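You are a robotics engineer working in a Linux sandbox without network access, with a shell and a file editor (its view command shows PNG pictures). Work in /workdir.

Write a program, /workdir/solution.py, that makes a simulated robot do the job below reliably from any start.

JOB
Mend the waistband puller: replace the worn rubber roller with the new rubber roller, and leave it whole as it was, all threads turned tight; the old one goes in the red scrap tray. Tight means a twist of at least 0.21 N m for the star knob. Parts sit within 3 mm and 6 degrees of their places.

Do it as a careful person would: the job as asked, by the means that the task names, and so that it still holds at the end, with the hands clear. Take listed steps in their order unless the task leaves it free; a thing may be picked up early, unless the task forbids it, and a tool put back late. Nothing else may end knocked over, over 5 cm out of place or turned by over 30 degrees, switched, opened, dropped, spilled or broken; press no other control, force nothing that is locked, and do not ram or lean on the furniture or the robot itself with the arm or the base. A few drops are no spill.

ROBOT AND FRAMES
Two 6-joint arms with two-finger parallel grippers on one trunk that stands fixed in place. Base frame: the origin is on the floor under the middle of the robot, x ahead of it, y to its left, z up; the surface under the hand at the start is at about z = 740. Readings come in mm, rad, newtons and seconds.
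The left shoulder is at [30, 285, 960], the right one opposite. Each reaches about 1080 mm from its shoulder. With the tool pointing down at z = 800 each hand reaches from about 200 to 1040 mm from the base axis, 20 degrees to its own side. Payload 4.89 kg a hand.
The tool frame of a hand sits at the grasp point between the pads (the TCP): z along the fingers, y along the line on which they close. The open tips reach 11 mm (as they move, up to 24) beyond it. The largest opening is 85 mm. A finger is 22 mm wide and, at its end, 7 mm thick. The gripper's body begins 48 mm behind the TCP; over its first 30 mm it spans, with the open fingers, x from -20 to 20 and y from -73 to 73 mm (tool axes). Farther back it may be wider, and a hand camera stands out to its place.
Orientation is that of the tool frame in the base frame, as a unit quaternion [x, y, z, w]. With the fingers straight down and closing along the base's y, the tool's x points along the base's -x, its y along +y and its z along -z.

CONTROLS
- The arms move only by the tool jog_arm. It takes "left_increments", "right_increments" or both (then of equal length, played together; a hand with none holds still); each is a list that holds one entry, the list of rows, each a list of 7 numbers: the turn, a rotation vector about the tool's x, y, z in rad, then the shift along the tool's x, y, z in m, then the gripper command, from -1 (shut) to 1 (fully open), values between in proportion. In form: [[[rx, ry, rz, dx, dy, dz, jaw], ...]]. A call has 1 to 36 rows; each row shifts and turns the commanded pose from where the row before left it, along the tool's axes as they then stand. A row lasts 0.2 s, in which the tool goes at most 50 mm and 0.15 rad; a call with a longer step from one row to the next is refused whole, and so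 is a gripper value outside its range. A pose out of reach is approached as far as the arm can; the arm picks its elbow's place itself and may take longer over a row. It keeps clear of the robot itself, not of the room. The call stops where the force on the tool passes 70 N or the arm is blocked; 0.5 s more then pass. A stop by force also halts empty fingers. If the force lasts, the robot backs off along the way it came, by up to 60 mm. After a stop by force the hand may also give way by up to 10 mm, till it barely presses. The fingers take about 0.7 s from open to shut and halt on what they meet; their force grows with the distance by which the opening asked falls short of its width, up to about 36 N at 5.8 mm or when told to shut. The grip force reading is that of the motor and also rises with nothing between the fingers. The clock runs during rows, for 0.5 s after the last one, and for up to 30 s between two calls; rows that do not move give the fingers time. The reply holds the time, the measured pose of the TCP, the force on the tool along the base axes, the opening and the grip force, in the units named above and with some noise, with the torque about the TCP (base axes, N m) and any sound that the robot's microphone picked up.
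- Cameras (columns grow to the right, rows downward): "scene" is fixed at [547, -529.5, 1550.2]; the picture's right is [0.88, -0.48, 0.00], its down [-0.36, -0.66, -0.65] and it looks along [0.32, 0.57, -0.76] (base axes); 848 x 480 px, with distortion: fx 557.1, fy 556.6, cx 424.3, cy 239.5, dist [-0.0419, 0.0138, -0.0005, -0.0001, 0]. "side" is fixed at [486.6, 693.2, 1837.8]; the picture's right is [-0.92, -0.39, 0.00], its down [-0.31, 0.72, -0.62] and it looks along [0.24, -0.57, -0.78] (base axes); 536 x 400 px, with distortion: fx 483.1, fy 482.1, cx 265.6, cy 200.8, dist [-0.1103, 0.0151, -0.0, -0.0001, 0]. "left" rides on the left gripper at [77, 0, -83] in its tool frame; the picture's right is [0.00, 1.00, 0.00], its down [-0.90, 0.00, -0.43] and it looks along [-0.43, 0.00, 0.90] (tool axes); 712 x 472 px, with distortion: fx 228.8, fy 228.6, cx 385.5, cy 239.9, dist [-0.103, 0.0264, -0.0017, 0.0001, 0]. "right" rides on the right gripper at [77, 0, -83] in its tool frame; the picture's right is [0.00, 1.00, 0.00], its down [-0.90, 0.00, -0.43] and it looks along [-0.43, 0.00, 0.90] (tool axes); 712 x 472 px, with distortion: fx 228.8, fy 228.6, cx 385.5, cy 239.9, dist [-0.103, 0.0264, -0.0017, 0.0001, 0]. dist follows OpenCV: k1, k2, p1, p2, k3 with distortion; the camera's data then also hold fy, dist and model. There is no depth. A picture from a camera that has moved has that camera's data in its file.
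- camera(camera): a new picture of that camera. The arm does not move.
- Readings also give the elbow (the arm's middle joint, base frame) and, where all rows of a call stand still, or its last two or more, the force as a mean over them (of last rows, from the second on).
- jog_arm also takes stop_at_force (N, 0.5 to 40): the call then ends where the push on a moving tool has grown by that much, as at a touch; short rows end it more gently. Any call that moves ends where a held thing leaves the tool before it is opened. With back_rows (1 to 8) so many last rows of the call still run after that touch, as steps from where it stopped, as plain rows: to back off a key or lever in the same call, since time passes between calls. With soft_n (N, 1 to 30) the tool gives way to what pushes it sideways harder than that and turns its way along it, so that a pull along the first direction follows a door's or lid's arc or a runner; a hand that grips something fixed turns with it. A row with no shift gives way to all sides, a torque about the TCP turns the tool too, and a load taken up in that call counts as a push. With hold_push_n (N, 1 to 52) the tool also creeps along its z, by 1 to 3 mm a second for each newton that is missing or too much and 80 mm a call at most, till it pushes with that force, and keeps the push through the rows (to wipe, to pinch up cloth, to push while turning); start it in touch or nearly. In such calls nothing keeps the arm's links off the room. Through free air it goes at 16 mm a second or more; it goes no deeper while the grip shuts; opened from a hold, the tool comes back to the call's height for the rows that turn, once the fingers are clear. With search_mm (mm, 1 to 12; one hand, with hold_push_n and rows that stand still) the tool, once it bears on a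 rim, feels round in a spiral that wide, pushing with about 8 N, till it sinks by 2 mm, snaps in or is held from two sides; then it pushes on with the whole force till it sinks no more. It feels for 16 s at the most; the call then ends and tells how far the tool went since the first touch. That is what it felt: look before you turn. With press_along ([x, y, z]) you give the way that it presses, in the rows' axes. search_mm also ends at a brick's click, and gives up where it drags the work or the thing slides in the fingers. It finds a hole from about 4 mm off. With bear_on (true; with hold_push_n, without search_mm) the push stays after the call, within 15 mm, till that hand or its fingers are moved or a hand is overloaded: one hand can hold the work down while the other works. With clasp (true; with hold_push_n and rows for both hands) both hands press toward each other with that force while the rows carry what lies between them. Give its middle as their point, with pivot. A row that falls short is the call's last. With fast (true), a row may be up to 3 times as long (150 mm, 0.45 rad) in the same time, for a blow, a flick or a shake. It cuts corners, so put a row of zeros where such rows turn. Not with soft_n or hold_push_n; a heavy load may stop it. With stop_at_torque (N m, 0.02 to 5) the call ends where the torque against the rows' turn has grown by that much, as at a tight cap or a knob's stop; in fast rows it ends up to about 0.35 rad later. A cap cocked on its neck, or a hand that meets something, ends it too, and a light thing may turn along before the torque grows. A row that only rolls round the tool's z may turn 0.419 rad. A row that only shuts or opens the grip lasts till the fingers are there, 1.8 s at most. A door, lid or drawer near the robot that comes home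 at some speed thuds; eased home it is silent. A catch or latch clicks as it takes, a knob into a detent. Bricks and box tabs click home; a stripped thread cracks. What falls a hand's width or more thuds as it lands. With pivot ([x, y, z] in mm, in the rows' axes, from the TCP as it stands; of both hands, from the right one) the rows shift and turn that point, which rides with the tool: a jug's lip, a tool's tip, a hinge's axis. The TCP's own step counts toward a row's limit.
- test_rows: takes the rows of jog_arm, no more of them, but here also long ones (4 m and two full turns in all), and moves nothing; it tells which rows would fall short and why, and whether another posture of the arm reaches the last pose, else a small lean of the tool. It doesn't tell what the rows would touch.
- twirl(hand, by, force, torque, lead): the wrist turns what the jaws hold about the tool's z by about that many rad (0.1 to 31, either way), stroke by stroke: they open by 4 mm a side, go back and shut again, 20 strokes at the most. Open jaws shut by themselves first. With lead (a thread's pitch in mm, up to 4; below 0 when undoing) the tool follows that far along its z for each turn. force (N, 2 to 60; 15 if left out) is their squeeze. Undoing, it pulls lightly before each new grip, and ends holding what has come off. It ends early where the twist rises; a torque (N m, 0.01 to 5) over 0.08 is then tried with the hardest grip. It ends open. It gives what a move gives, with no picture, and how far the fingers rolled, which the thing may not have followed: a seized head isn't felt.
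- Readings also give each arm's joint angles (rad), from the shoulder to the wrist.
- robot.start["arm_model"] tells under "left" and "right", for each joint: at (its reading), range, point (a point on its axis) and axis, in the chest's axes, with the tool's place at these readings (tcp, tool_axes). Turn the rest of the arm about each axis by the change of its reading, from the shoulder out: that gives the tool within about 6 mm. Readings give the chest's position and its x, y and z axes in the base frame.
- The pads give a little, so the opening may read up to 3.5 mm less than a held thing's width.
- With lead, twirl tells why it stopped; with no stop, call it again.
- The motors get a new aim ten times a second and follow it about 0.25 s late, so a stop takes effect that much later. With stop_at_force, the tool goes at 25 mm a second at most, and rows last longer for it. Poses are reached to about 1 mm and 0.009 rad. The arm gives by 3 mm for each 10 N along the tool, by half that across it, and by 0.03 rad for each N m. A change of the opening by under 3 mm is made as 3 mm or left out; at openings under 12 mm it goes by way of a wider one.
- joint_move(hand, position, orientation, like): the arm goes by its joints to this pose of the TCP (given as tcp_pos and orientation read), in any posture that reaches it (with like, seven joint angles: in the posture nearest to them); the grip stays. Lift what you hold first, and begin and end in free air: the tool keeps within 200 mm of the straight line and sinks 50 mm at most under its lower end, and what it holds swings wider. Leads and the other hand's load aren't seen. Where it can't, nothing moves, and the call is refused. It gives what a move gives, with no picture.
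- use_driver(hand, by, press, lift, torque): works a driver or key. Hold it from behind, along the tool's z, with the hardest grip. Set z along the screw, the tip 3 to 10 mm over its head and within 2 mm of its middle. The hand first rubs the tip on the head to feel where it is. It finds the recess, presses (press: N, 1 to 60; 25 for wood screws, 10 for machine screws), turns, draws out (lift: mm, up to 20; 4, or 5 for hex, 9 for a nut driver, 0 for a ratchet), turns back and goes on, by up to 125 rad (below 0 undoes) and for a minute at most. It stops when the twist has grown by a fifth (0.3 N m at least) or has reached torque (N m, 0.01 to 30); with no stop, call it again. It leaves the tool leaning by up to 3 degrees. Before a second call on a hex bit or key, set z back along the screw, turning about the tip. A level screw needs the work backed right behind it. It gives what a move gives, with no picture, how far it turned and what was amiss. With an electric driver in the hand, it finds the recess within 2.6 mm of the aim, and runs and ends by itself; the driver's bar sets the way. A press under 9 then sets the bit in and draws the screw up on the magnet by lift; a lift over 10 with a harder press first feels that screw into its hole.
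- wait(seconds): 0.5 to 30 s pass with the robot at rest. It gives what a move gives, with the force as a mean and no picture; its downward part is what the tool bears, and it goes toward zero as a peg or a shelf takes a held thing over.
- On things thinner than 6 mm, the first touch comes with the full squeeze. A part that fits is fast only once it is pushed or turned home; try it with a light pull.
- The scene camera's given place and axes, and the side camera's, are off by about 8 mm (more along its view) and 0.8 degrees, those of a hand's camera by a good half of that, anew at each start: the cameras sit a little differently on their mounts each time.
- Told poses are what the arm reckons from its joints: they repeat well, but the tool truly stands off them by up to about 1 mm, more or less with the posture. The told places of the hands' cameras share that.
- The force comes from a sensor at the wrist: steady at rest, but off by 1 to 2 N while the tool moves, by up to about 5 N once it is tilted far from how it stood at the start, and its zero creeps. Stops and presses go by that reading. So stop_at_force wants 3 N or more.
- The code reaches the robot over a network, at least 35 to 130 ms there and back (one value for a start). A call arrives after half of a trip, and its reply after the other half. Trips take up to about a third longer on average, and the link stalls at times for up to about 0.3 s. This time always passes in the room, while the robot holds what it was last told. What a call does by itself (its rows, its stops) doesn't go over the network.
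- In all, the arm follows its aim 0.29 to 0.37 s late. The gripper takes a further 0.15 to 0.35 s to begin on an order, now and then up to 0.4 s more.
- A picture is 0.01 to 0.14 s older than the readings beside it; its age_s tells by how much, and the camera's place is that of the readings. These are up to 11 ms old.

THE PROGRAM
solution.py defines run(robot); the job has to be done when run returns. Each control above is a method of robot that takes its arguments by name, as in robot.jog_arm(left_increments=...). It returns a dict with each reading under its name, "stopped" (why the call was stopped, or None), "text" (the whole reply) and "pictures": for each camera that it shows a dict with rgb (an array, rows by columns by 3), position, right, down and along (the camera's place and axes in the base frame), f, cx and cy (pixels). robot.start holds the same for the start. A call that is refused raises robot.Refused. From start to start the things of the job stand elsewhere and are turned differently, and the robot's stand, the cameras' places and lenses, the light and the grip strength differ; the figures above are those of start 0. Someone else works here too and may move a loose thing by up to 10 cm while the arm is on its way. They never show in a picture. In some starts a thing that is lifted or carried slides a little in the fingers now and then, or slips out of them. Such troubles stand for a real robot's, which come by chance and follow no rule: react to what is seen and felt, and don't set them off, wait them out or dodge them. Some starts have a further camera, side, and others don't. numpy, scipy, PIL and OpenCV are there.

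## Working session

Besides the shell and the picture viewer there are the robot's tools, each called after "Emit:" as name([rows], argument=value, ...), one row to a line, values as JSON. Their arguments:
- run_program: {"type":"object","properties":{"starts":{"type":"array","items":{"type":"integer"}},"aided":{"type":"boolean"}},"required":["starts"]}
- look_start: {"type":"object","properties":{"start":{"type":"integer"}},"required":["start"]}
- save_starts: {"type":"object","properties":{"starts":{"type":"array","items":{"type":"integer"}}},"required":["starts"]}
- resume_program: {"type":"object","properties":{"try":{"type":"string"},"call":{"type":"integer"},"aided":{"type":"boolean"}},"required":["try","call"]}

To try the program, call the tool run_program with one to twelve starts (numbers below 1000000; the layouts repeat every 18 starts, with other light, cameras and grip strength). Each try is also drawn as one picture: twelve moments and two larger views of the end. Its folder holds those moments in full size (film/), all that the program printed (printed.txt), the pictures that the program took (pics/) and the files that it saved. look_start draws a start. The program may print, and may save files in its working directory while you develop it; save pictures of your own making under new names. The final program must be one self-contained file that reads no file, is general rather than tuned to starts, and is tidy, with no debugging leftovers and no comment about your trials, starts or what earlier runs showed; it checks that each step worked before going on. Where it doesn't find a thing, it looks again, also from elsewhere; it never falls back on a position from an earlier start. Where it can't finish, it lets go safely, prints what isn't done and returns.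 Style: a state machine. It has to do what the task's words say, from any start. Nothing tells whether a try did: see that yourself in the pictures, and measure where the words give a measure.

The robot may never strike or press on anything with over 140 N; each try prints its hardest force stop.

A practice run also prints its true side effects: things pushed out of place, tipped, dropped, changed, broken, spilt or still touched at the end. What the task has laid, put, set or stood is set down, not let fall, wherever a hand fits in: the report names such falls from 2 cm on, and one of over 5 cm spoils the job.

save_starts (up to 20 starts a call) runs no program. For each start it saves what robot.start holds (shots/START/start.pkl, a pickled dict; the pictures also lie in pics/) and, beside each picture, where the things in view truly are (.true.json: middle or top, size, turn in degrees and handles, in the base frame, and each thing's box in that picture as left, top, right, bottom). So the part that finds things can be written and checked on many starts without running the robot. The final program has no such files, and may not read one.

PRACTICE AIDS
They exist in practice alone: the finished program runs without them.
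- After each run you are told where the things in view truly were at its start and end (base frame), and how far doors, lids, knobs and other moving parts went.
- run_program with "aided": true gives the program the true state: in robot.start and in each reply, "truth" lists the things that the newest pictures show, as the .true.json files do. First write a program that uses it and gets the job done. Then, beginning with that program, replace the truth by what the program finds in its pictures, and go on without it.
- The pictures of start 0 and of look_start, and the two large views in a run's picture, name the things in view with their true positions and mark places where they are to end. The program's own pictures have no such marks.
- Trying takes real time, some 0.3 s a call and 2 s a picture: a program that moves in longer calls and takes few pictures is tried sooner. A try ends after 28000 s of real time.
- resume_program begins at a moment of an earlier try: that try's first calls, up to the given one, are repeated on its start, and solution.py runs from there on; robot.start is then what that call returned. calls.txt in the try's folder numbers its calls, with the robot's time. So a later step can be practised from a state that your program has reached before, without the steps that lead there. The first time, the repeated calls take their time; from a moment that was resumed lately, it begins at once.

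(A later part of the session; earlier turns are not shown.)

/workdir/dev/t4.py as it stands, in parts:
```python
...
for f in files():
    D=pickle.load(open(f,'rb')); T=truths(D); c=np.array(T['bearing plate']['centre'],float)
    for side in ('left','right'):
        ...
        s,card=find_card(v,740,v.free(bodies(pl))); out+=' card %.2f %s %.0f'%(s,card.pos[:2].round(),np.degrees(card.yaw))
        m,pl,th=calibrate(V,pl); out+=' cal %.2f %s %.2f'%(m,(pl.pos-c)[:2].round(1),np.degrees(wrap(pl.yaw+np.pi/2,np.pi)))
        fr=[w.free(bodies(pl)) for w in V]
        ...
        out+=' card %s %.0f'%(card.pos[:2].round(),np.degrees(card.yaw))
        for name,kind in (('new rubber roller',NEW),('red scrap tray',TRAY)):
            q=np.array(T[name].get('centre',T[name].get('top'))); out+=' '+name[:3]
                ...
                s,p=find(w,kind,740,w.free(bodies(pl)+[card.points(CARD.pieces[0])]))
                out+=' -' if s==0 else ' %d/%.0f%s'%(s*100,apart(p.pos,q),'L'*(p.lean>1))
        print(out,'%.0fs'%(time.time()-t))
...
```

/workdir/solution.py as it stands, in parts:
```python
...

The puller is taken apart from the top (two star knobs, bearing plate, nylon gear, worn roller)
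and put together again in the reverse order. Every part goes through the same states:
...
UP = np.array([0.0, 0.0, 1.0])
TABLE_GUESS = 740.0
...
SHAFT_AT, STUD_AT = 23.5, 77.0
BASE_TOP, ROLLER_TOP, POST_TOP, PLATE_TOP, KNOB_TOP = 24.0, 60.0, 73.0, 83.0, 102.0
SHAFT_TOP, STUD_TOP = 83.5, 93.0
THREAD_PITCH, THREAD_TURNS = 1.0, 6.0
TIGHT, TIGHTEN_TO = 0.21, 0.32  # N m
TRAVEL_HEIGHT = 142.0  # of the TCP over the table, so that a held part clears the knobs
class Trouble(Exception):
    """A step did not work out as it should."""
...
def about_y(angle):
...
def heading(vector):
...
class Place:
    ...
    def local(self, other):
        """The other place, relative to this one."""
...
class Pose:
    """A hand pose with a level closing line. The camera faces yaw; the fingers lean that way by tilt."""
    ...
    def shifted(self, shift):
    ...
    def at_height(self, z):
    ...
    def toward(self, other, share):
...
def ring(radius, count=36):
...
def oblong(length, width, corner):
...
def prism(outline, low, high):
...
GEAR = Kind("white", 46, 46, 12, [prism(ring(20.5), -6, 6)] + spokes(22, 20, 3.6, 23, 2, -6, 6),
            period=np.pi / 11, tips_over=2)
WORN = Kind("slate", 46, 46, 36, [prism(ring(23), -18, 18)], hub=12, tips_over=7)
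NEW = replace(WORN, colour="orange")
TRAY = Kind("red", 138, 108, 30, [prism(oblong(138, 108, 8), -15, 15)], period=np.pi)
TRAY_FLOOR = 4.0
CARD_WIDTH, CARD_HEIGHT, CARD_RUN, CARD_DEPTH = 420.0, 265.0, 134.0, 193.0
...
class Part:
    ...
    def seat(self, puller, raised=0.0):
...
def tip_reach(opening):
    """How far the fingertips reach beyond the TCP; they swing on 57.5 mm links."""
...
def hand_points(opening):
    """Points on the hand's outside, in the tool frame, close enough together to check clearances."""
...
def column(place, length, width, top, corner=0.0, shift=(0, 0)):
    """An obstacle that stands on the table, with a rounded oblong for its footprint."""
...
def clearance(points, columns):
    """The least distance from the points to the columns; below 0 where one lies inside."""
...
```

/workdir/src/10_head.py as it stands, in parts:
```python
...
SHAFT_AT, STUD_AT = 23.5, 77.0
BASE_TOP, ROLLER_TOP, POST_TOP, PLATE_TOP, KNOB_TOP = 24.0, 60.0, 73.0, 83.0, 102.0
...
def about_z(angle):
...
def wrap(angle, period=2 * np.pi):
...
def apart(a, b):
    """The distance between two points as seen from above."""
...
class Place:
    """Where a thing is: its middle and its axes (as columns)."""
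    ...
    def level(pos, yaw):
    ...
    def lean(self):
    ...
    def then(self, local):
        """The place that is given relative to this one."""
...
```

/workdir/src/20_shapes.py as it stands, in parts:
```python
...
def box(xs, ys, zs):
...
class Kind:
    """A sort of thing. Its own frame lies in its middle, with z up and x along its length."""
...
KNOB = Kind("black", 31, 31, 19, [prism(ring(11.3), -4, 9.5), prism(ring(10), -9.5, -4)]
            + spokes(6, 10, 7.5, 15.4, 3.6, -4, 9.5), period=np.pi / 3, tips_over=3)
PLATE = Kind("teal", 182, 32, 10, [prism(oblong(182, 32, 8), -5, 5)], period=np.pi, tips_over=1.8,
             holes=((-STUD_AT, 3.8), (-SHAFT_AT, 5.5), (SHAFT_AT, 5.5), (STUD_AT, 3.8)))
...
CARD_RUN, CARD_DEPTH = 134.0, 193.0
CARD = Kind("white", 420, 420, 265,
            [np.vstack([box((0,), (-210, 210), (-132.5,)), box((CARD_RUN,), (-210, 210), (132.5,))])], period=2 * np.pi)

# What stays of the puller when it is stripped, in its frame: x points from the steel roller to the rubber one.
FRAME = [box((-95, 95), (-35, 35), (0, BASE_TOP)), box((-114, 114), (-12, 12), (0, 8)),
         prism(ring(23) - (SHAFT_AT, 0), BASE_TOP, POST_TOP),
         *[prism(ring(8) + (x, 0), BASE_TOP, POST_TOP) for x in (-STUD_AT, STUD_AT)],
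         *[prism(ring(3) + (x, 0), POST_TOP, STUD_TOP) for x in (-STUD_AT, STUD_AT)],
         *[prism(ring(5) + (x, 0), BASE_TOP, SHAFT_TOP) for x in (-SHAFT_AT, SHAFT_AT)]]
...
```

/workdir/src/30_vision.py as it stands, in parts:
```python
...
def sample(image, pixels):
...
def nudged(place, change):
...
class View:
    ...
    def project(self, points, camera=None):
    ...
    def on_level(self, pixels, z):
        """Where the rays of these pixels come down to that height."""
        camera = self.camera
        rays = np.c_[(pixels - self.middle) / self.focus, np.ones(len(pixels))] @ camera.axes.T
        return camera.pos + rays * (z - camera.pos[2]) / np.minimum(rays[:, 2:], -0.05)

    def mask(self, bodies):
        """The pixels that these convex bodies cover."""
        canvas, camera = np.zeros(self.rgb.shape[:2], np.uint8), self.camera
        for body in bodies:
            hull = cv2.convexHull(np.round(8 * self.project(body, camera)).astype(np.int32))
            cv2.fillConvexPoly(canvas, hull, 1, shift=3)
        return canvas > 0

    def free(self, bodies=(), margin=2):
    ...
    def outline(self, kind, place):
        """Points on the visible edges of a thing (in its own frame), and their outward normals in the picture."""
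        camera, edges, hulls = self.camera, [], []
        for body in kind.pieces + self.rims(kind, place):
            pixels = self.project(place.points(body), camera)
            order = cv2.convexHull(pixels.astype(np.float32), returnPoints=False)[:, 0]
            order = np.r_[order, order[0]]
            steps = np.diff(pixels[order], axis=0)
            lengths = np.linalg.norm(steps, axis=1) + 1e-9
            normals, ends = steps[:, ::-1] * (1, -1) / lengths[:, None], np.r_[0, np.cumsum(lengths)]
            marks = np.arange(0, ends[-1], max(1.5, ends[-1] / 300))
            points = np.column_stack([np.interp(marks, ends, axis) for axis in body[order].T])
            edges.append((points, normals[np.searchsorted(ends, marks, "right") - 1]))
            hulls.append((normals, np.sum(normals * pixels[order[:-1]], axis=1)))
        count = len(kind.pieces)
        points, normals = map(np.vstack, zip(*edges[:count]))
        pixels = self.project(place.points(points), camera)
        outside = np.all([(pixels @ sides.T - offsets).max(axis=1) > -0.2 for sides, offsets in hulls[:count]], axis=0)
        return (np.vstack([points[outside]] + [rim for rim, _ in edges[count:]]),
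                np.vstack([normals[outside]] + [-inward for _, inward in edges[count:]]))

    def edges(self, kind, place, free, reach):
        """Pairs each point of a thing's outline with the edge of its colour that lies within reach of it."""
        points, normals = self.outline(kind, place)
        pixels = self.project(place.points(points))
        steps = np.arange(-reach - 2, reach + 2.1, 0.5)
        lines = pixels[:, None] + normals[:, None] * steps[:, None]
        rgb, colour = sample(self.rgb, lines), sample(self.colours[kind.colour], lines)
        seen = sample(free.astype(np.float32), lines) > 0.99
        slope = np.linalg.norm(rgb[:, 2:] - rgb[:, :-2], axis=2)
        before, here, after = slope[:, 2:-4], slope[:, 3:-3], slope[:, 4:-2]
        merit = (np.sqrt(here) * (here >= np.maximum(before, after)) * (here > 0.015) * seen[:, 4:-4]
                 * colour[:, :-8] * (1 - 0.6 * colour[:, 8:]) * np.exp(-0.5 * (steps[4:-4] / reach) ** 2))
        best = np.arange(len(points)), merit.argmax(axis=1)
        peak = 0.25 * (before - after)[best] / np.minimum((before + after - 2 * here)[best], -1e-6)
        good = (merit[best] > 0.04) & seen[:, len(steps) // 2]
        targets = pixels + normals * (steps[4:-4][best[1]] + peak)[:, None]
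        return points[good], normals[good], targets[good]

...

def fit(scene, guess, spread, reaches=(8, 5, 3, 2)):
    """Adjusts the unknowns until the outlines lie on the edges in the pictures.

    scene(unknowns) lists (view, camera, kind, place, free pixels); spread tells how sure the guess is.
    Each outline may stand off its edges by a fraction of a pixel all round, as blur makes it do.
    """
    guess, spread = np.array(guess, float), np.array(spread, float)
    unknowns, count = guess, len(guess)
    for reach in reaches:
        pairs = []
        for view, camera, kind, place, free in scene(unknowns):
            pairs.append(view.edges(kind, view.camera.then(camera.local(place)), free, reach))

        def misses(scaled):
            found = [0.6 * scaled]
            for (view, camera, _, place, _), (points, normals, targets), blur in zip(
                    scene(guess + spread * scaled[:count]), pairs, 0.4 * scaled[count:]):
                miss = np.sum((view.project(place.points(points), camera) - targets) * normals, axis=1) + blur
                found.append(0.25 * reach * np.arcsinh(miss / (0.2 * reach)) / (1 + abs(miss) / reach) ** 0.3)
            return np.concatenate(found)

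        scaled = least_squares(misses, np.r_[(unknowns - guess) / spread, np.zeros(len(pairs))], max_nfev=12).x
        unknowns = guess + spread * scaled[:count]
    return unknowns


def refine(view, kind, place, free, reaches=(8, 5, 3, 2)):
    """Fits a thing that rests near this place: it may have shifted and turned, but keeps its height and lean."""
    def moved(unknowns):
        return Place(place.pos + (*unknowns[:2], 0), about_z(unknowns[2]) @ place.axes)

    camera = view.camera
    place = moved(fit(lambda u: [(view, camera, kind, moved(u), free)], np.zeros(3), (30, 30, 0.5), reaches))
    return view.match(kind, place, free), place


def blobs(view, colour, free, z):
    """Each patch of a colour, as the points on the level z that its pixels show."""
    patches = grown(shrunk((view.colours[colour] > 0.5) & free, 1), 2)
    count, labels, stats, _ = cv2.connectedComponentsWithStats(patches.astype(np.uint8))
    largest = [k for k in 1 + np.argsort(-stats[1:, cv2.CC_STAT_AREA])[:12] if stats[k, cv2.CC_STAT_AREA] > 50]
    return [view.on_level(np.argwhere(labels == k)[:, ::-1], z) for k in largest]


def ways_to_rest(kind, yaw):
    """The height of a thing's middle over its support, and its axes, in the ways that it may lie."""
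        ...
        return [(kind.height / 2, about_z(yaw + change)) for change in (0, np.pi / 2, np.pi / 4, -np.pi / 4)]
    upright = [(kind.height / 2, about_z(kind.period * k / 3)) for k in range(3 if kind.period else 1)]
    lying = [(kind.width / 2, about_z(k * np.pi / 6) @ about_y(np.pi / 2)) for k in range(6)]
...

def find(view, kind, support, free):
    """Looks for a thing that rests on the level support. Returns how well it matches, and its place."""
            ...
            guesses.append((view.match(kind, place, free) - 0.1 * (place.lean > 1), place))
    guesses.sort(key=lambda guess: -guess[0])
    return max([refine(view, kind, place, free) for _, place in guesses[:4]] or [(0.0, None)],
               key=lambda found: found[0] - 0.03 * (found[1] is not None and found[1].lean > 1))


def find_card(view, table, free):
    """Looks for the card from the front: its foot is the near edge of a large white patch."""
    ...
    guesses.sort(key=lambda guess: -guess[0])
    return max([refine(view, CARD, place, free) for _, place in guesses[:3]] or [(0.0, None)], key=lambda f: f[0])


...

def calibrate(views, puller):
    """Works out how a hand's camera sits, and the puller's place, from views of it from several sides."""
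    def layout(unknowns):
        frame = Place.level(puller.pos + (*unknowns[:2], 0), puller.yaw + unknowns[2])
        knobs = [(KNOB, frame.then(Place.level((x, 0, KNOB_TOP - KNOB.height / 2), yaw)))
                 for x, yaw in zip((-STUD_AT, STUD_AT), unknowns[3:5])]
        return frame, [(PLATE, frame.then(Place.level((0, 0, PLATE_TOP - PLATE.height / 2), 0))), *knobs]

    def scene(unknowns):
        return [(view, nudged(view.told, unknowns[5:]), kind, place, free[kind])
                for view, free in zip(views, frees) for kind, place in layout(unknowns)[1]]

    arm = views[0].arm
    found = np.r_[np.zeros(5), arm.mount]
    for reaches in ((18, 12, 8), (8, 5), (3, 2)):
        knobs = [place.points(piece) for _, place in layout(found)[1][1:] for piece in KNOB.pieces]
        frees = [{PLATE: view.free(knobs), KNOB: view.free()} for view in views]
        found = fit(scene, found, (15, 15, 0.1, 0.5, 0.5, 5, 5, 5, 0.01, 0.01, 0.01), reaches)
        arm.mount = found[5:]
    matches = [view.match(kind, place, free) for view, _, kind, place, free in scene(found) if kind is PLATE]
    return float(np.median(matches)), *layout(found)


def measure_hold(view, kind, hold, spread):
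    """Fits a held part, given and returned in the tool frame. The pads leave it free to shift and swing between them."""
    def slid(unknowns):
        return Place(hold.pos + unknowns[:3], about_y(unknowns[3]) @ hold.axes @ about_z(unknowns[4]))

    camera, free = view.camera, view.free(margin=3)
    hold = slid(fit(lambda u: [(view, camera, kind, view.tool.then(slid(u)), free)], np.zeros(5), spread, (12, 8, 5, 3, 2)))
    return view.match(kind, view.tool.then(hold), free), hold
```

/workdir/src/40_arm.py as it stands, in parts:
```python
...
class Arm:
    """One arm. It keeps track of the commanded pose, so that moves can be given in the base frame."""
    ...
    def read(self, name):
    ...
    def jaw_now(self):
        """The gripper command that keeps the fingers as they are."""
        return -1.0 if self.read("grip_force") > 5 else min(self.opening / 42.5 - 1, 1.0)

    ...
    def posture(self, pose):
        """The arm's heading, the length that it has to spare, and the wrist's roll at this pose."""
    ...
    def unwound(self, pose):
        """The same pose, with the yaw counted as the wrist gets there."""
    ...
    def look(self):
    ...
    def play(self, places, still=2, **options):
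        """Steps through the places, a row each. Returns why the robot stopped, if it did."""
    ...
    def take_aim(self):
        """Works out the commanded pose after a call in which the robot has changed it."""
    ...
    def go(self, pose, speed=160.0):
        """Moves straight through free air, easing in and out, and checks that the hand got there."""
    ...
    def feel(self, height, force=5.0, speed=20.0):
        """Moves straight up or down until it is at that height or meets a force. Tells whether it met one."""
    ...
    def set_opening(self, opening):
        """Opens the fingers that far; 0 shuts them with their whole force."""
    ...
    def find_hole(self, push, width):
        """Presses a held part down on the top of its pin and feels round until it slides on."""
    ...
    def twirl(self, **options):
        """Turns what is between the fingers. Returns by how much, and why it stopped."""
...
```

View /workdir/v/a.png

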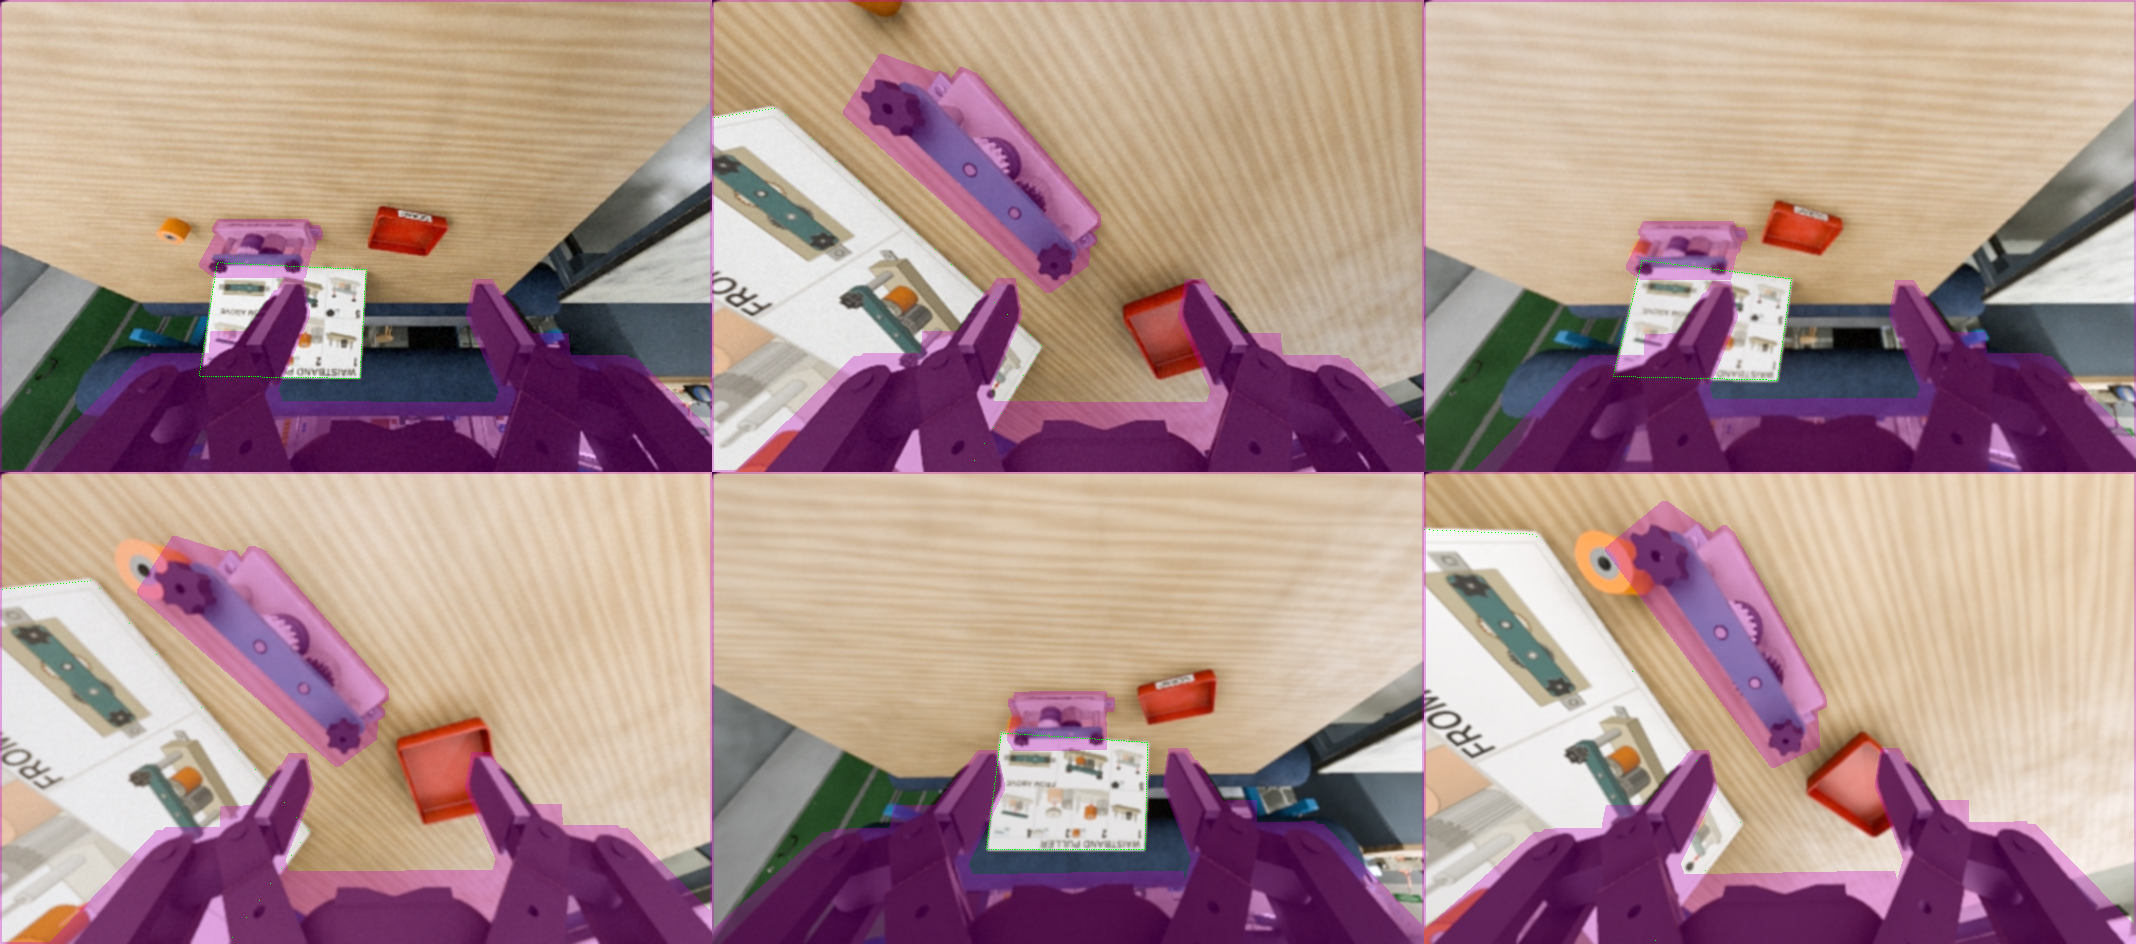

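```bash
cd /workdir; python3 - <<'E'
p='src/20_shapes.py'; s=open(p).read()
s=s.replace('''CARD = Kind("white", 420, 420, 265,
            [np.vstack([box((0,), (-210, 210), (-132.5,)), box((CARD_RUN,), (-210, 210), (132.5,))])], period=2 * np.pi)
''','''CARD = Kind("white", 420, 420, 265, [np.array([(CARD_RUN * up, side, 265 * (up - 0.5)) for up in np.linspace(0, 1, 12)
                                               for side in np.linspace(-210, 210, 15)])])
''')
open(p,'w').write(s)
p='src/30_vision.py'; s=open(p).read()
s=s.replace('''    def mask(self, bodies):
        """The pixels that these convex bodies cover."""
        canvas, camera = np.zeros(self.rgb.shape[:2], np.uint8), self.camera
        for body in bodies:
            hull = cv2.convexHull(np.round(8 * self.project(body, camera)).astype(np.int32))
            cv2.fillConvexPoly(canvas, hull, 1, shift=3)
        return canvas > 0
''','''    def hull(self, body, camera):
        """The corners of a convex body that make its outline, in their order round it."""
        ahead = np.flatnonzero((body - camera.pos) @ camera.axes[:, 2] > 5)
        if len(ahead) < 3:
            return np.array([0])
        return ahead[cv2.convexHull(self.project(body[ahead], camera).astype(np.float32), returnPoints=False)[:, 0]]

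    def mask(self, bodies):
        """The pixels that these convex bodies cover."""
        canvas, camera = np.zeros(self.rgb.shape[:2], np.uint8), self.camera
        for body in bodies:
            corners = self.project(body[self.hull(body, camera)], camera)
            cv2.fillConvexPoly(canvas, np.round(8 * corners).astype(np.int32), 1, shift=3)
        return canvas > 0
''')
a=s.index("            pixels = self.project(place.points(body), camera)\n            order"); b=s.index("        count = len(kind.pieces)")
s=s[:a]+'''            order = self.hull(place.points(body), camera)
            corners = body[np.r_[order, order[0]]]
            pixels = self.project(place.points(corners), camera)
            steps = np.diff(pixels, axis=0)
            lengths = np.linalg.norm(steps, axis=1) + 1e-9
            normals = steps[:, ::-1] * (1, -1) / lengths[:, None]
            ends = np.r_[0, np.cumsum(np.minimum(lengths, 2 * np.linalg.norm(np.diff(corners, axis=0), axis=1) + 1e-9))]
            marks = np.arange(0, ends[-1], max(1.5, ends[-1] / 400))
            points = np.column_stack([np.interp(marks, ends, axis) for axis in corners.T])
            edges.append((points, normals[np.searchsorted(ends, marks, "right") - 1]))
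            hulls.append((normals, np.sum(normals * pixels[:-1], axis=1)))
'''+s[b:]
a=s.index("        camera = self.camera\n        corners = self.project(place.points(np.vstack"); b=s.index("def fit(")
s=s[:a]+'''        if min(inside.sum(), around.sum()) < 20:
            return 0.0
        colour = self.colours[kind.colour]
        return float(colour[inside].mean() - colour[around].mean())

    def shows(self, kind, place, free):
        """What share of a thing's outline lies on free pixels."""
        pixels = self.project(place.points(self.outline(kind, place)[0]))
        return float(sample(free.astype(np.float32), pixels[:, None]).mean())


'''+s[b:]
a=s.index("def refine("); b=s.index("def blobs(")
s=s[:a]+'''def refine(view, kind, place, free):
    """Fits a thing that rests near this place: it may have shifted and turned, but keeps its height and lean."""
    def moved(unknowns):
        return Place(place.pos + (*unknowns[:2], 0), about_z(unknowns[2]) @ place.axes)

    camera = view.camera
    wide = int(np.clip(0.2 * kind.width * view.focus[0] / np.linalg.norm(place.pos - camera.pos), 6, 16))
    place = moved(fit(lambda u: [(view, camera, kind, moved(u), free)], np.zeros(3), (30, 30, 0.5), (wide, wide, 5, 3, 2)))
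    return view.match(kind, place, free) * min(view.shows(kind, place, free) / 0.55, 1.0), place


'''+s[b:]
s=s.replace("def fit(scene, guess, spread, reaches=(8, 5, 3, 2)):","def fit(scene, guess, spread, reaches):")
s=s.replace("max_nfev=12","max_nfev=8")
a=s.index("def calibrate("); b=s.index("def measure_hold(")
s=s[:a]+'''def calibrate(views, puller):
    """Works out how a hand's camera sits, and the puller's place, from views of it from several sides.

    Returns None if the views do not agree, else the puller's place and those of its knobs.
    """
    def layout(unknowns):
        frame = Place.level(puller.pos + (*unknowns[:2], 0), puller.yaw + unknowns[2])
        knobs = [(KNOB, frame.then(Place.level((x, 0, KNOB_TOP - KNOB.height / 2), yaw)))
                 for x, yaw in zip((-STUD_AT, STUD_AT), unknowns[3:5])]
        return frame, [(PLATE, frame.then(Place.level((0, 0, PLATE_TOP - PLATE.height / 2), 0))), *knobs]

    def misses(unknowns):
        points = layout(unknowns)[1][0][1].points(ends)
        return np.r_[unknowns / spread, np.ravel([view.project(points, nudged(view.told, unknowns[5:])) - pixels
                                                  for view, pixels in sightings])]

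    def scene(unknowns):
        return [(view, nudged(view.told, unknowns[5:]), kind, place, free[kind])
                for view, free in zip(views, frees) for kind, place in layout(unknowns)[1]]

    arm, sightings = views[0].arm, []
    ends, spread = box((-STUD_AT, STUD_AT), (0,), (0,)), np.array([15, 15, 0.1, 0.5, 0.5, 5, 5, 5, 0.01, 0.01, 0.01])
    for view in views:
        match, plate = find(view, PLATE, puller.pos[2] + POST_TOP, view.free())
        if match > 0.6 and apart(plate.pos, puller.pos) < 45:
            plate = Place.level(plate.pos, puller.yaw + wrap(plate.yaw - puller.yaw, np.pi))
            sightings.append((view, view.project(plate.points(ends))))
    if len(sightings) < 4:
        return None
    found = least_squares(misses, np.zeros(11), x_scale=spread, loss="soft_l1", f_scale=2).x
    for reaches in ((8, 6, 5), (4, 3), (2, 2)):
        arm.mount = found[5:]
        knobs = [place.points(piece) for _, place in layout(found)[1][1:] for piece in KNOB.pieces]
        frees = [{PLATE: view.free(knobs), KNOB: view.free()} for view in views]
        found = fit(scene, found, spread, reaches)
    arm.mount = found[5:]
    frame, (plate, *knobs) = layout(found)
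    agreeing = sum(view.match(*plate, free[PLATE]) > 0.85 for view, free in zip(views, frees))
    return (frame, [place for _, place in knobs]) if agreeing >= max(4, len(views) - 1) else None


'''+s[b:]
open(p,'w').write(s)
E
python3 - <<'E'
p='/workdir/dev/t4.py'; s=open(p).read()
s=s.replace("m,pl,th=calibrate(V,pl); out+=' cal %.2f %s %.2f'%(m,","pl,th=calibrate(V,pl); out+=' cal %s %.2f'%(")
s=s.replace("out+=' -' if s==0","out+=' -' if s<.5")
open(p,'w').write(s)
E
python3 dev/t4.py | cut -c1-200
```

```text
Traceback (most recent call last):
  File "/workdir/dev/t4.py", line 15, in <module>
    card=mv(fit(lambda u:[(w,w.camera,CARD,mv(u),q) for w,q in zip(V,fr)],np.zeros(3),(20,20,.1),(12,8,5,3)))
            ~~~^^^^^^^^^^^^^^^^^^^^^^^^^^^^^^^^^^^^^^^^^^^^^^^^^^^^^^^^^^^^^^^^^^^^^^^^^^^^^^^^^^^^^^^^^^^^^
  File "/workdir/dev/sol.py", line 394, in fit
    pairs.append(view.edges(kind, view.camera.then(camera.local(place)), free, reach))
                 ~~~~~~~~~~^^^^^^^^^^^^^^^^^^^^^^^^^^^^^^^^^^^^^^^^^^^^^^^^^^^^^^^^^^
  File "/workdir/dev/sol.py", line 351, in edges
    points, normals = self.outline(kind, place)
                      ~~~~~~~~~~~~^^^^^^^^^^^^^
  File "/workdir/dev/sol.py", line 340, in outline
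    edges.append((points, normals[np.searchsorted(ends, marks, "right") - 1]))
                          ~~~~~~~^^^^^^^^^^^^^^^^^^^^^^^^^^^^^^^^^^^^^^^^^^^
IndexError: index 13 is out of bounds for axis 0 with size 13
```

```bash
cd /workdir; sed -i 's|marks = np.arange(0, ends\[-1\], max(1.5, ends\[-1\] / 400))|marks = np.linspace(0, ends[-1], int(np.clip(ends[-1] / 1.5, 4, 400)), endpoint=False)|' src/30_vision.py; python3 dev/t4.py | cut -c1-200
```

```text
start0 l plate 0.89 [-3.  2.] -0.0 card 0.83 [1035.  -99.] -5 cal [-1.  -0.1] 0.30 card [1033.  -98.] -5 new 99/2 - - - - red 90/5 - 74/24 98/2 - 3s
start0 r plate 0.86 [-9. -4.] -0.2 card 0.81 [1023. -100.] -5 cal [-0.4  0.4] 0.18 card [1035.  -98.] -5 new 99/1 99/0 96/1 - 99/1 red 94/2 - 75/5 96/3 58/3 4s
start1 l plate 0.81 [ 7. -0.] 1.6 card 0.81 [1063.  -95.] -16 cal [ 0.1 -0.4] -0.04 card [1058.  -99.] -16 new - - - 84/0 - red 91/2 - - 85/2 94/2 4s
start1 r plate 0.82 [ 9. -4.] 0.3 card 0.82 [1068.  -99.] -17 cal [ 0.3 -0. ] 0.07 card [1058.  -94.] -16 new 99/2 52/4L 99/1 78/7L 94/1 red 96/1 - 72/3 96/1 70/4 4s
start3 l plate 0.89 [  1. -14.] 1.1 card 0.80 [1034.  108.] -9 cal [-0.  -0.3] -0.22 card [1028.  123.] -9 new - 97/1 - - - red 86/3 - 82/5 95/3 90/4 4s
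start3 r plate 0.86 [2. 3.] 0.0 card 0.71 [1038.  131.] -9 cal [0.2 0. ] 0.08 card [1028.  125.] -9 new 98/2 99/0 97/0 91/0 97/0 red 83/2 - - - 59/2 4s
start4 l plate 0.88 [-2.  3.] -0.4 card 0.75 [1005.   31.] -3 cal [0.5 0.6] -0.24 card [1007.   29.] -3 new 99/1 99/1 99/2 - 99/1 red 85/5 - 83/22 85/3 74/4 4s
start4 r plate 0.89 [ 0. -6.] -0.1 card 0.84 [1016.   24.] -3 cal [-0.5 -0.5] 0.15 card [1014.   30.] -3 new 99/1 99/1 97/0 99/0 99/1 red 89/5 - 65/5 91/1 60/1 4s
start5 l plate 0.83 [-5.  3.] 0.3 card 0.84 [1048.  -57.] 1 cal [-0.2 -0.3] 0.10 card [1046.  -55.] 2 new - 84/1 94/1 92/1 90/1 red 90/1 - 64/4 89/2 61/5 4s
start5 r plate 0.80 [-2. -7.] 0.3 card 0.81 [1041.  -63.] 2 cal [0.4 0.2] -0.18 card [1047.  -56.] 1 new - 90/1 97/0 85/1 84/1 red 92/1 64/30 62/9 96/5 - 4s
start6 l plate 0.88 [-12.  -4.] 0.0 card 0.82 [989. 116.] -4 cal [0.1 0.3] 0.12 card [1002.  122.] -4 new 99/1 97/0 98/1 - - red 92/2 - 79/22 81/1 64/7 4s
start6 r plate 0.82 [-4. -9.] 0.0 card 0.80 [995. 110.] -5 cal [0.2 0.1] 0.04 card [1003.  120.] -4 new 100/1 96/0 93/0 - 98/1 red 93/1 - - 59/31 65/8 4s
start8 l plate 0.84 [ 2. -8.] 0.5 card 0.74 [1021. -216.] -16 cal [0.2 0.3] 0.06 card [1019. -209.] -16 new - 97/0 - - 98/0 red 92/2 - 80/22 77/3 75/2 3s
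start8 r plate 0.91 [-9. -5.] -0.2 card 0.86 [1005. -211.] -18 cal [-0.3  0.6] 0.32 card [1010. -202.] -16 new - 98/1 - 96/1 60/13 red 99/3 - - - 69/52 3s
start10 l plate 0.89 [-2.  3.] 1.2 card 0.77 [1076.  -38.] -5 cal [-0.1  0.6] 0.19 card [1073.  -37.] -4 new 95/13L 98/1 98/1 99/1 98/1 red 90/4 - 80/3 91/1 67/6 3s
start10 r plate 0.86 [ 8. -3.] 0.6 card 0.76 [1085.  -36.] -5 cal [0.4 0.2] 0.04 card [1074.  -38.] -5 new 96/12L 99/0 98/1 93/1 96/0 red 94/1 - 80/13 50/41 64/4 4s
start11 l plate 0.87 [ 5. -5.] -0.1 card 0.78 [1013. -209.] -10 cal [0.5 0.3] 0.07 card [1026. -209.] -13 new 99/1 96/0 97/0 98/1 94/1 red 94/5 72/22 - 71/23 67/5 4s
start11 r plate 0.91 [-4. -4.] 0.8 card 0.89 [1031. -217.] -13 cal [-0.2 -0.1] 0.10 card [1027. -212.] -13 new 99/1 99/1 99/0 99/0 98/0 red 90/3 - 51/22 81/2 68/6 4s
start12 l plate 0.80 [-0.  8.] 0.2 card 0.70 [ 925. -226.] -1 cal [-0.1  0.4] 0.41 card [ 925. -231.] -3 new 99/1 99/1 99/1 100/1 99/0 red 91/5 - 69/5 89/4 65/5 3s
start12 r plate 0.85 [ 8. -7.] 0.2 card 0.82 [ 942. -241.] -4 cal [-0.4  0.8] 0.13 card [ 930. -234.] -3 new 100/1 99/1 99/1 100/1 99/1 red 97/5 - 70/16 77/3 - 4s
start13 l plate 0.85 [-4. -3.] 1.1 card 0.84 [ 943. -144.] -2 cal [0.2 0.5] 0.09 card [ 944. -139.] -3 new 99/2 92/0 97/1 - 97/0 red 87/4 - 75/21 95/1 76/5 4s
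start13 r plate 0.88 [-15.  -9.] 1.6 card 0.86 [ 924. -151.] 0 cal [-0.3  0.2] -0.02 card [ 944. -139.] -3 new 99/1 99/1 - 92/11L 98/0 red 88/2 - 62/6 84/2 64/4 4s
start14 l plate 0.74 [-14.  -9.] -0.7 card 0.79 [1066.   -1.] -3 cal [-0.1  0.5] 0.25 card [1088.    5.] -1 new - 97/2 98/2 99/2 98/2 red 98/3 70/25 - 76/5 62/4 4s
start14 r plate 0.95 [13.  4.] 0.9 card 0.18 [1143.    7.] -0 cal [-0.4  0. ] 0.01 card [1113.   14.] -9 new - 99/1 - 99/2 62/17L red 95/4 - 86/6 89/22 67/5 4s
start15 l plate 0.82 [-2.  1.] 0.5 card 0.82 [1034.   42.] -5 cal [0.2 0. ] -0.02 card [1038.   37.] -4 new 99/2 99/1 98/1 - - red 95/1 - 56/21 77/2 81/3 4s
start15 r plate 0.87 [-4. -0.] 0.0 card 0.80 [1038.   36.] -5 cal [ 0.4 -1.3] -0.31 card [1037.   34.] -4 new 99/2 68/7L - - 98/2 red 98/2 - - 68/10 70/1 3s
start17 l plate 0.83 [-7. -9.] 0.5 card 0.75 [945. -99.] 2 cal [-0.5  0. ] 0.35 card [950. -90.] 1 new 98/3 - 95/1 92/11L - red 89/6 - 65/30 95/3 77/16 3s
start17 r plate 0.86 [-3. -9.] 0.2 card 0.82 [ 948. -101.] 3 cal [-0.3 -0.2] 0.03 card [953. -91.] 1 new 98/2 99/1 99/0 - 98/0 red 89/3 - 80/1 52/37 64/8 3s
```

```bash
cd /workdir; python3 - <<'E'
p='src/30_vision.py'; s=open(p).read()
a=s.index("    def shows("); b=s.index("def fit(")
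s=s[:a]+'''    def shows(self, kind, place, free):
        """What share of a thing's outline lies on free pixels, and what share of that lies on edges."""
        pixels = self.project(place.points(self.outline(kind, place)[0]))
        seen = sample(free.astype(np.float32), pixels[:, None]).sum()
        points, _, targets = self.edges(kind, place, free, 2)
        close = np.linalg.norm(self.project(place.points(points)) - targets, axis=1) < 1.3
        return seen / len(pixels), close.sum() / max(seen, 1)


'''+s[b:]
s=s.replace('''    return view.match(kind, place, free) * min(view.shows(kind, place, free) / 0.55, 1.0), place
''','''    seen, sharp = view.shows(kind, place, free)
    return view.match(kind, place, free) * min(seen / 0.55, 1.0) * min(0.4 + 0.75 * sharp, 1.0), place
''')
s=s.replace('''def ways_to_rest(kind, yaw):''','''def phases(kind):
    """Turns about z that together try out how a thing's teeth or lobes may stand."""
    return [about_z(kind.period * k / 3) for k in range(3 if 0 < kind.period < np.pi else 1)]


def ways_to_rest(kind, yaw):''')
s=s.replace("upright = [(kind.height / 2, about_z(kind.period * k / 3)) for k in range(3 if kind.period else 1)]","upright = [(kind.height / 2, axes) for axes in phases(kind)]")
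s=s.replace('''    guesses.sort(key=lambda guess: -guess[0])
    return max([refine(view, kind, place, free) for _, place in guesses[:4]] or [(0.0, None)],
               key=lambda found: found[0] - 0.03 * (found[1] is not None and found[1].lean > 1))
''','''    guesses.sort(key=lambda guess: -guess[0])
    found = [refine(view, kind, place, free) for _, place in guesses[:5]]
    return best((match - 0.05 * (place.lean > 1), place) for match, place in found)
''')
s=s.replace('''    return max([refine(view, CARD, place, free) for _, place in guesses[:3]] or [(0.0, None)], key=lambda f: f[0])
''','''    return best(refine(view, CARD, place, free) for _, place in guesses[:5])
''')
s=s.replace('''def blobs(''','''def best(findings):
    return max(findings, key=lambda finding: finding[0], default=(0.0, None))


def blobs(''')
s=s.replace("        best = np.arange(len(points)), merit.argmax(axis=1)","        top = np.arange(len(points)), merit.argmax(axis=1)").replace(")[best]",")[top]").replace("merit[best]","merit[top]").replace("[best[1]]","[top[1]]")
open(p,'w').write(s)
E
cat > src/50_bench.py <<'E'
# ---------------------------------------------------------------------------- what is on the table

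@dataclass(eq=False)
class Thing:
    name: str
    kind: Kind
    where: str = "lost"    # "seat", "loose", "tray", "hand" or "lost"
    place: Place = None    # where it was last known to be
    seat: Place = None     # its place in the puller
    pin_top: float = 0.0   # the height of the top of the pin that it goes onto
    gauge: Arm = None      # the arm that has felt out its seat
    fitted: bool = False   # it is back in its seat, and that is checked


class Bench:
    """What is known about the things on the table."""

    def __init__(self):
        self.table = TABLE_GUESS
        self.puller = self.card = None
        self.tray = Thing("scrap tray", TRAY)
        self.worn, self.new = Thing("worn roller", WORN), Thing("new roller", NEW)
        self.gear, self.plate = Thing("nylon gear", GEAR), Thing("bearing plate", PLATE)
        self.knobs = [Thing("first star knob", KNOB), Thing("second star knob", KNOB)]
        self.things = [self.tray, self.worn, self.new, self.gear, self.plate, *self.knobs]
        self.overviews = []

    def set_puller(self, puller, knob_yaws=(0.0, 0.0)):
        """Takes the puller to stand there, with its old parts in it."""
        self.puller = puller
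        seats = {self.worn: (SHAFT_AT, BASE_TOP, SHAFT_TOP), self.new: (SHAFT_AT, BASE_TOP, SHAFT_TOP),
                 self.gear: (SHAFT_AT, ROLLER_TOP, SHAFT_TOP), self.plate: (0, POST_TOP, STUD_TOP),
                 self.knobs[0]: (-STUD_AT, PLATE_TOP, STUD_TOP), self.knobs[1]: (STUD_AT, PLATE_TOP, STUD_TOP)}
        yaws = dict(zip(self.knobs, knob_yaws))
        for part, (along, foot, pin_top) in seats.items():
            part.seat = Place.level(puller.points((along, 0, foot + part.kind.height / 2)), yaws.get(part, puller.yaw))
            part.pin_top = puller.pos[2] + pin_top
            if part is not self.new:
                part.where, part.place = "seat", part.seat

    def orient_puller(self, views):
        """The rubber roller is at the end with the pale gear; the steel roller's gear is black."""
        def darkness(along):
            gear = self.puller.points(prism(ring(22) + (along, 0), ROLLER_TOP + 2, POST_TOP - 2))
            return np.concatenate([view.colours["black"][view.mask([gear]) & view.free(self.solids([self.plate]))]
                                   for view in views]).mean()

        if darkness(SHAFT_AT) > darkness(-SHAFT_AT):
            self.set_puller(Place.level(self.puller.pos, self.puller.yaw + np.pi),
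                            [knob.seat.yaw for knob in reversed(self.knobs)])

    def refit_card(self, views):
        def moved(unknowns):
            return Place.level((*unknowns[:2], self.table + CARD.height / 2), unknowns[2])

        frees = [view.free(self.solids(self.others()) + self.frame()) for view in views]
        self.card = moved(fit(lambda u: [(view, view.camera, CARD, moved(u), free) for view, free in zip(views, frees)],
                              (*self.card.pos[:2], self.card.yaw), (20, 20, 0.1), (16, 12, 8, 5, 3)))

    def others(self, *but):
        return [thing for thing in self.things if thing.where != "lost" and thing not in but]

    def frame(self):
        return [self.puller.points(piece) for piece in FRAME]

    @staticmethod
    def solids(things):
        return [thing.place.points(np.vstack(thing.kind.pieces)) for thing in things]

    def free_pixels(self, view, thing, where):
        """The pixels of a view in which nothing else can hide the thing, or be taken for it."""
        if where == "seat":
            return view.free(self.solids(other for other in self.others(thing, self.tray)
                                         if other.where == "hand" or other.place.pos[2] > thing.seat.pos[2] + 5))
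        card = [self.card.points(CARD.pieces[0])] if self.card else []
        return view.free(self.solids(self.others(thing, self.tray if where == "tray" else None)) + self.frame() + card)

    def in_tray(self, place):
        if self.tray.where == "lost":
            return False
        x, y, _ = np.abs(self.tray.place.local(place).pos)
        return x < TRAY.length / 2 - 12 and y < TRAY.width / 2 - 12

    def confirm(self, thing, view, where, place):
        """Checks that a thing is near that place, and notes where exactly."""
        free = self.free_pixels(view, thing, where)
        match, found = best(refine(view, thing.kind, Place(place.pos, place.axes @ phase), free)
                            for phase in phases(thing.kind))
        if match < (0.5 if where == "seat" else 0.7) or apart(found.pos, place.pos) > (5 if where == "seat" else 40):
            return False
        thing.where, thing.place = where, found
        return True

    def spot(self, thing, views):
        """Searches views for a thing: on the table, in the tray and on its pin. Notes where it is."""
        match, place = best(find(view, thing.kind, self.table, self.free_pixels(view, thing, "loose")) for view in views)
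        if match > 0.72:
            thing.where, thing.place = "loose", place
            return True
        if thing is self.tray:
            return False
        for view in views:
            match, place = find(view, thing.kind, self.table + TRAY_FLOOR, self.free_pixels(view, thing, "tray"))
            if match > 0.7 and self.in_tray(place):
                thing.where, thing.place = "tray", place
                return True
        return any(self.confirm(thing, view, "seat", thing.seat) for view in views)

    def notice(self, view, but):
        """Follows up loose things that are no longer where this view should show them."""
        for thing in self.others(but):
            if thing.where == "loose":
                free = self.free_pixels(view, thing, "loose")
                if view.shows(thing.kind, thing.place, free)[0] > 0.8 and view.match(thing.kind, thing.place, free) < 0.35:
                    thing.where = "lost"
                    self.spot(thing, [view])

    def obstacles(self, but=None):
        """Everything but that thing, as columns."""
        puller, table = self.puller, self.table
        columns = [column(puller, 190, 70, table + BASE_TOP), column(puller, 228, 24, table + 8),
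                   column(puller, 46, 46, table + POST_TOP, 23, (-SHAFT_AT, 0))]
        for sign in (-1, 1):
            columns += [column(puller, 16, 16, table + POST_TOP, 8, (sign * STUD_AT, 0)),
                        column(puller, 6, 6, table + STUD_TOP, 3, (sign * STUD_AT, 0)),
                        column(puller, 10, 10, table + SHAFT_TOP, 5, (sign * SHAFT_AT, 0))]
        for thing in self.others(but):
            kind, place = thing.kind, thing.place
            if thing is self.tray:
                for sign in (-1, 1):
                    columns += [column(place, kind.length, 6, table + kind.height, 0, (0, sign * (kind.width / 2 - 3))),
                                column(place, 6, kind.width, table + kind.height, 0, (sign * (kind.length / 2 - 3), 0))]
            elif place.lean > 1:
                columns.append(column(place, kind.height, kind.width, place.pos[2] + kind.width / 2))
            elif thing.where != "hand":
                corner = kind.width / 2 if kind.length == kind.width else 8
                columns.append(column(place, kind.length, kind.width, place.pos[2] + kind.height / 2, corner))
        if self.card:
            for step in np.arange(0, 1, 0.05):
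                front = CARD_RUN * step - 3
                columns.append(column(self.card, CARD_DEPTH - front, CARD.width + 8, table + CARD.height * (step + 0.05),
                                      0, ((CARD_DEPTH + front) / 2, 0)))
        return columns

    def is_bare(self, points):
        """Whether the first look round showed nothing but table at these points."""
        return any(sample(view.colours["wood"], view.project(points)[:, None]).mean() > 0.9 for view in self.overviews)


# ---------------------------------------------------------------------------------------- planning

TILTS = (0, 0.14, -0.14, 0.26, -0.26, 0.38, -0.38, 0.52, -0.52, 0.66, -0.66, 0.78, -0.78, -0.9)


@dataclass(frozen=True)
class Grip:
    arm: Arm
    yaw: float
    tilt: float
    opening: float

    def pose(self, thing):
        """The pose in which the pads lie on the thing's middle, with the tips just clear of what it stands on."""
        kind = thing.kind
        room = kind.height / 2 - kind.tips_over - 11 * abs(np.sin(self.tilt))
        depth = max(room / np.cos(self.tilt), 2.0)
        pose = Pose(thing.place.pos + UP * (depth * np.cos(self.tilt) - room), self.yaw, self.tilt)
        return pose.shifted((depth - tip_reach(kind.width)) * pose.place.axes[:, 2])


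def right_way_up(hold):
    """Of a held part's two faces, the one nearer the wrist counts as its top."""
    return hold if hold.axes[2, 2] < 0 else Place(hold.pos, hold.axes @ about_y(np.pi))


def holding(hold, pos, yaw):
    """The hand pose with that yaw which has the held part level, with its middle at pos."""
    pose = Pose(np.zeros(3), yaw, np.arctan2(-hold.axes[0, 2], -hold.axes[2, 2]))
    return pose.shifted(pos - pose.place.axes @ hold.pos)


class Planner:
    """Chooses the arm, the grip and the place for moving one part."""

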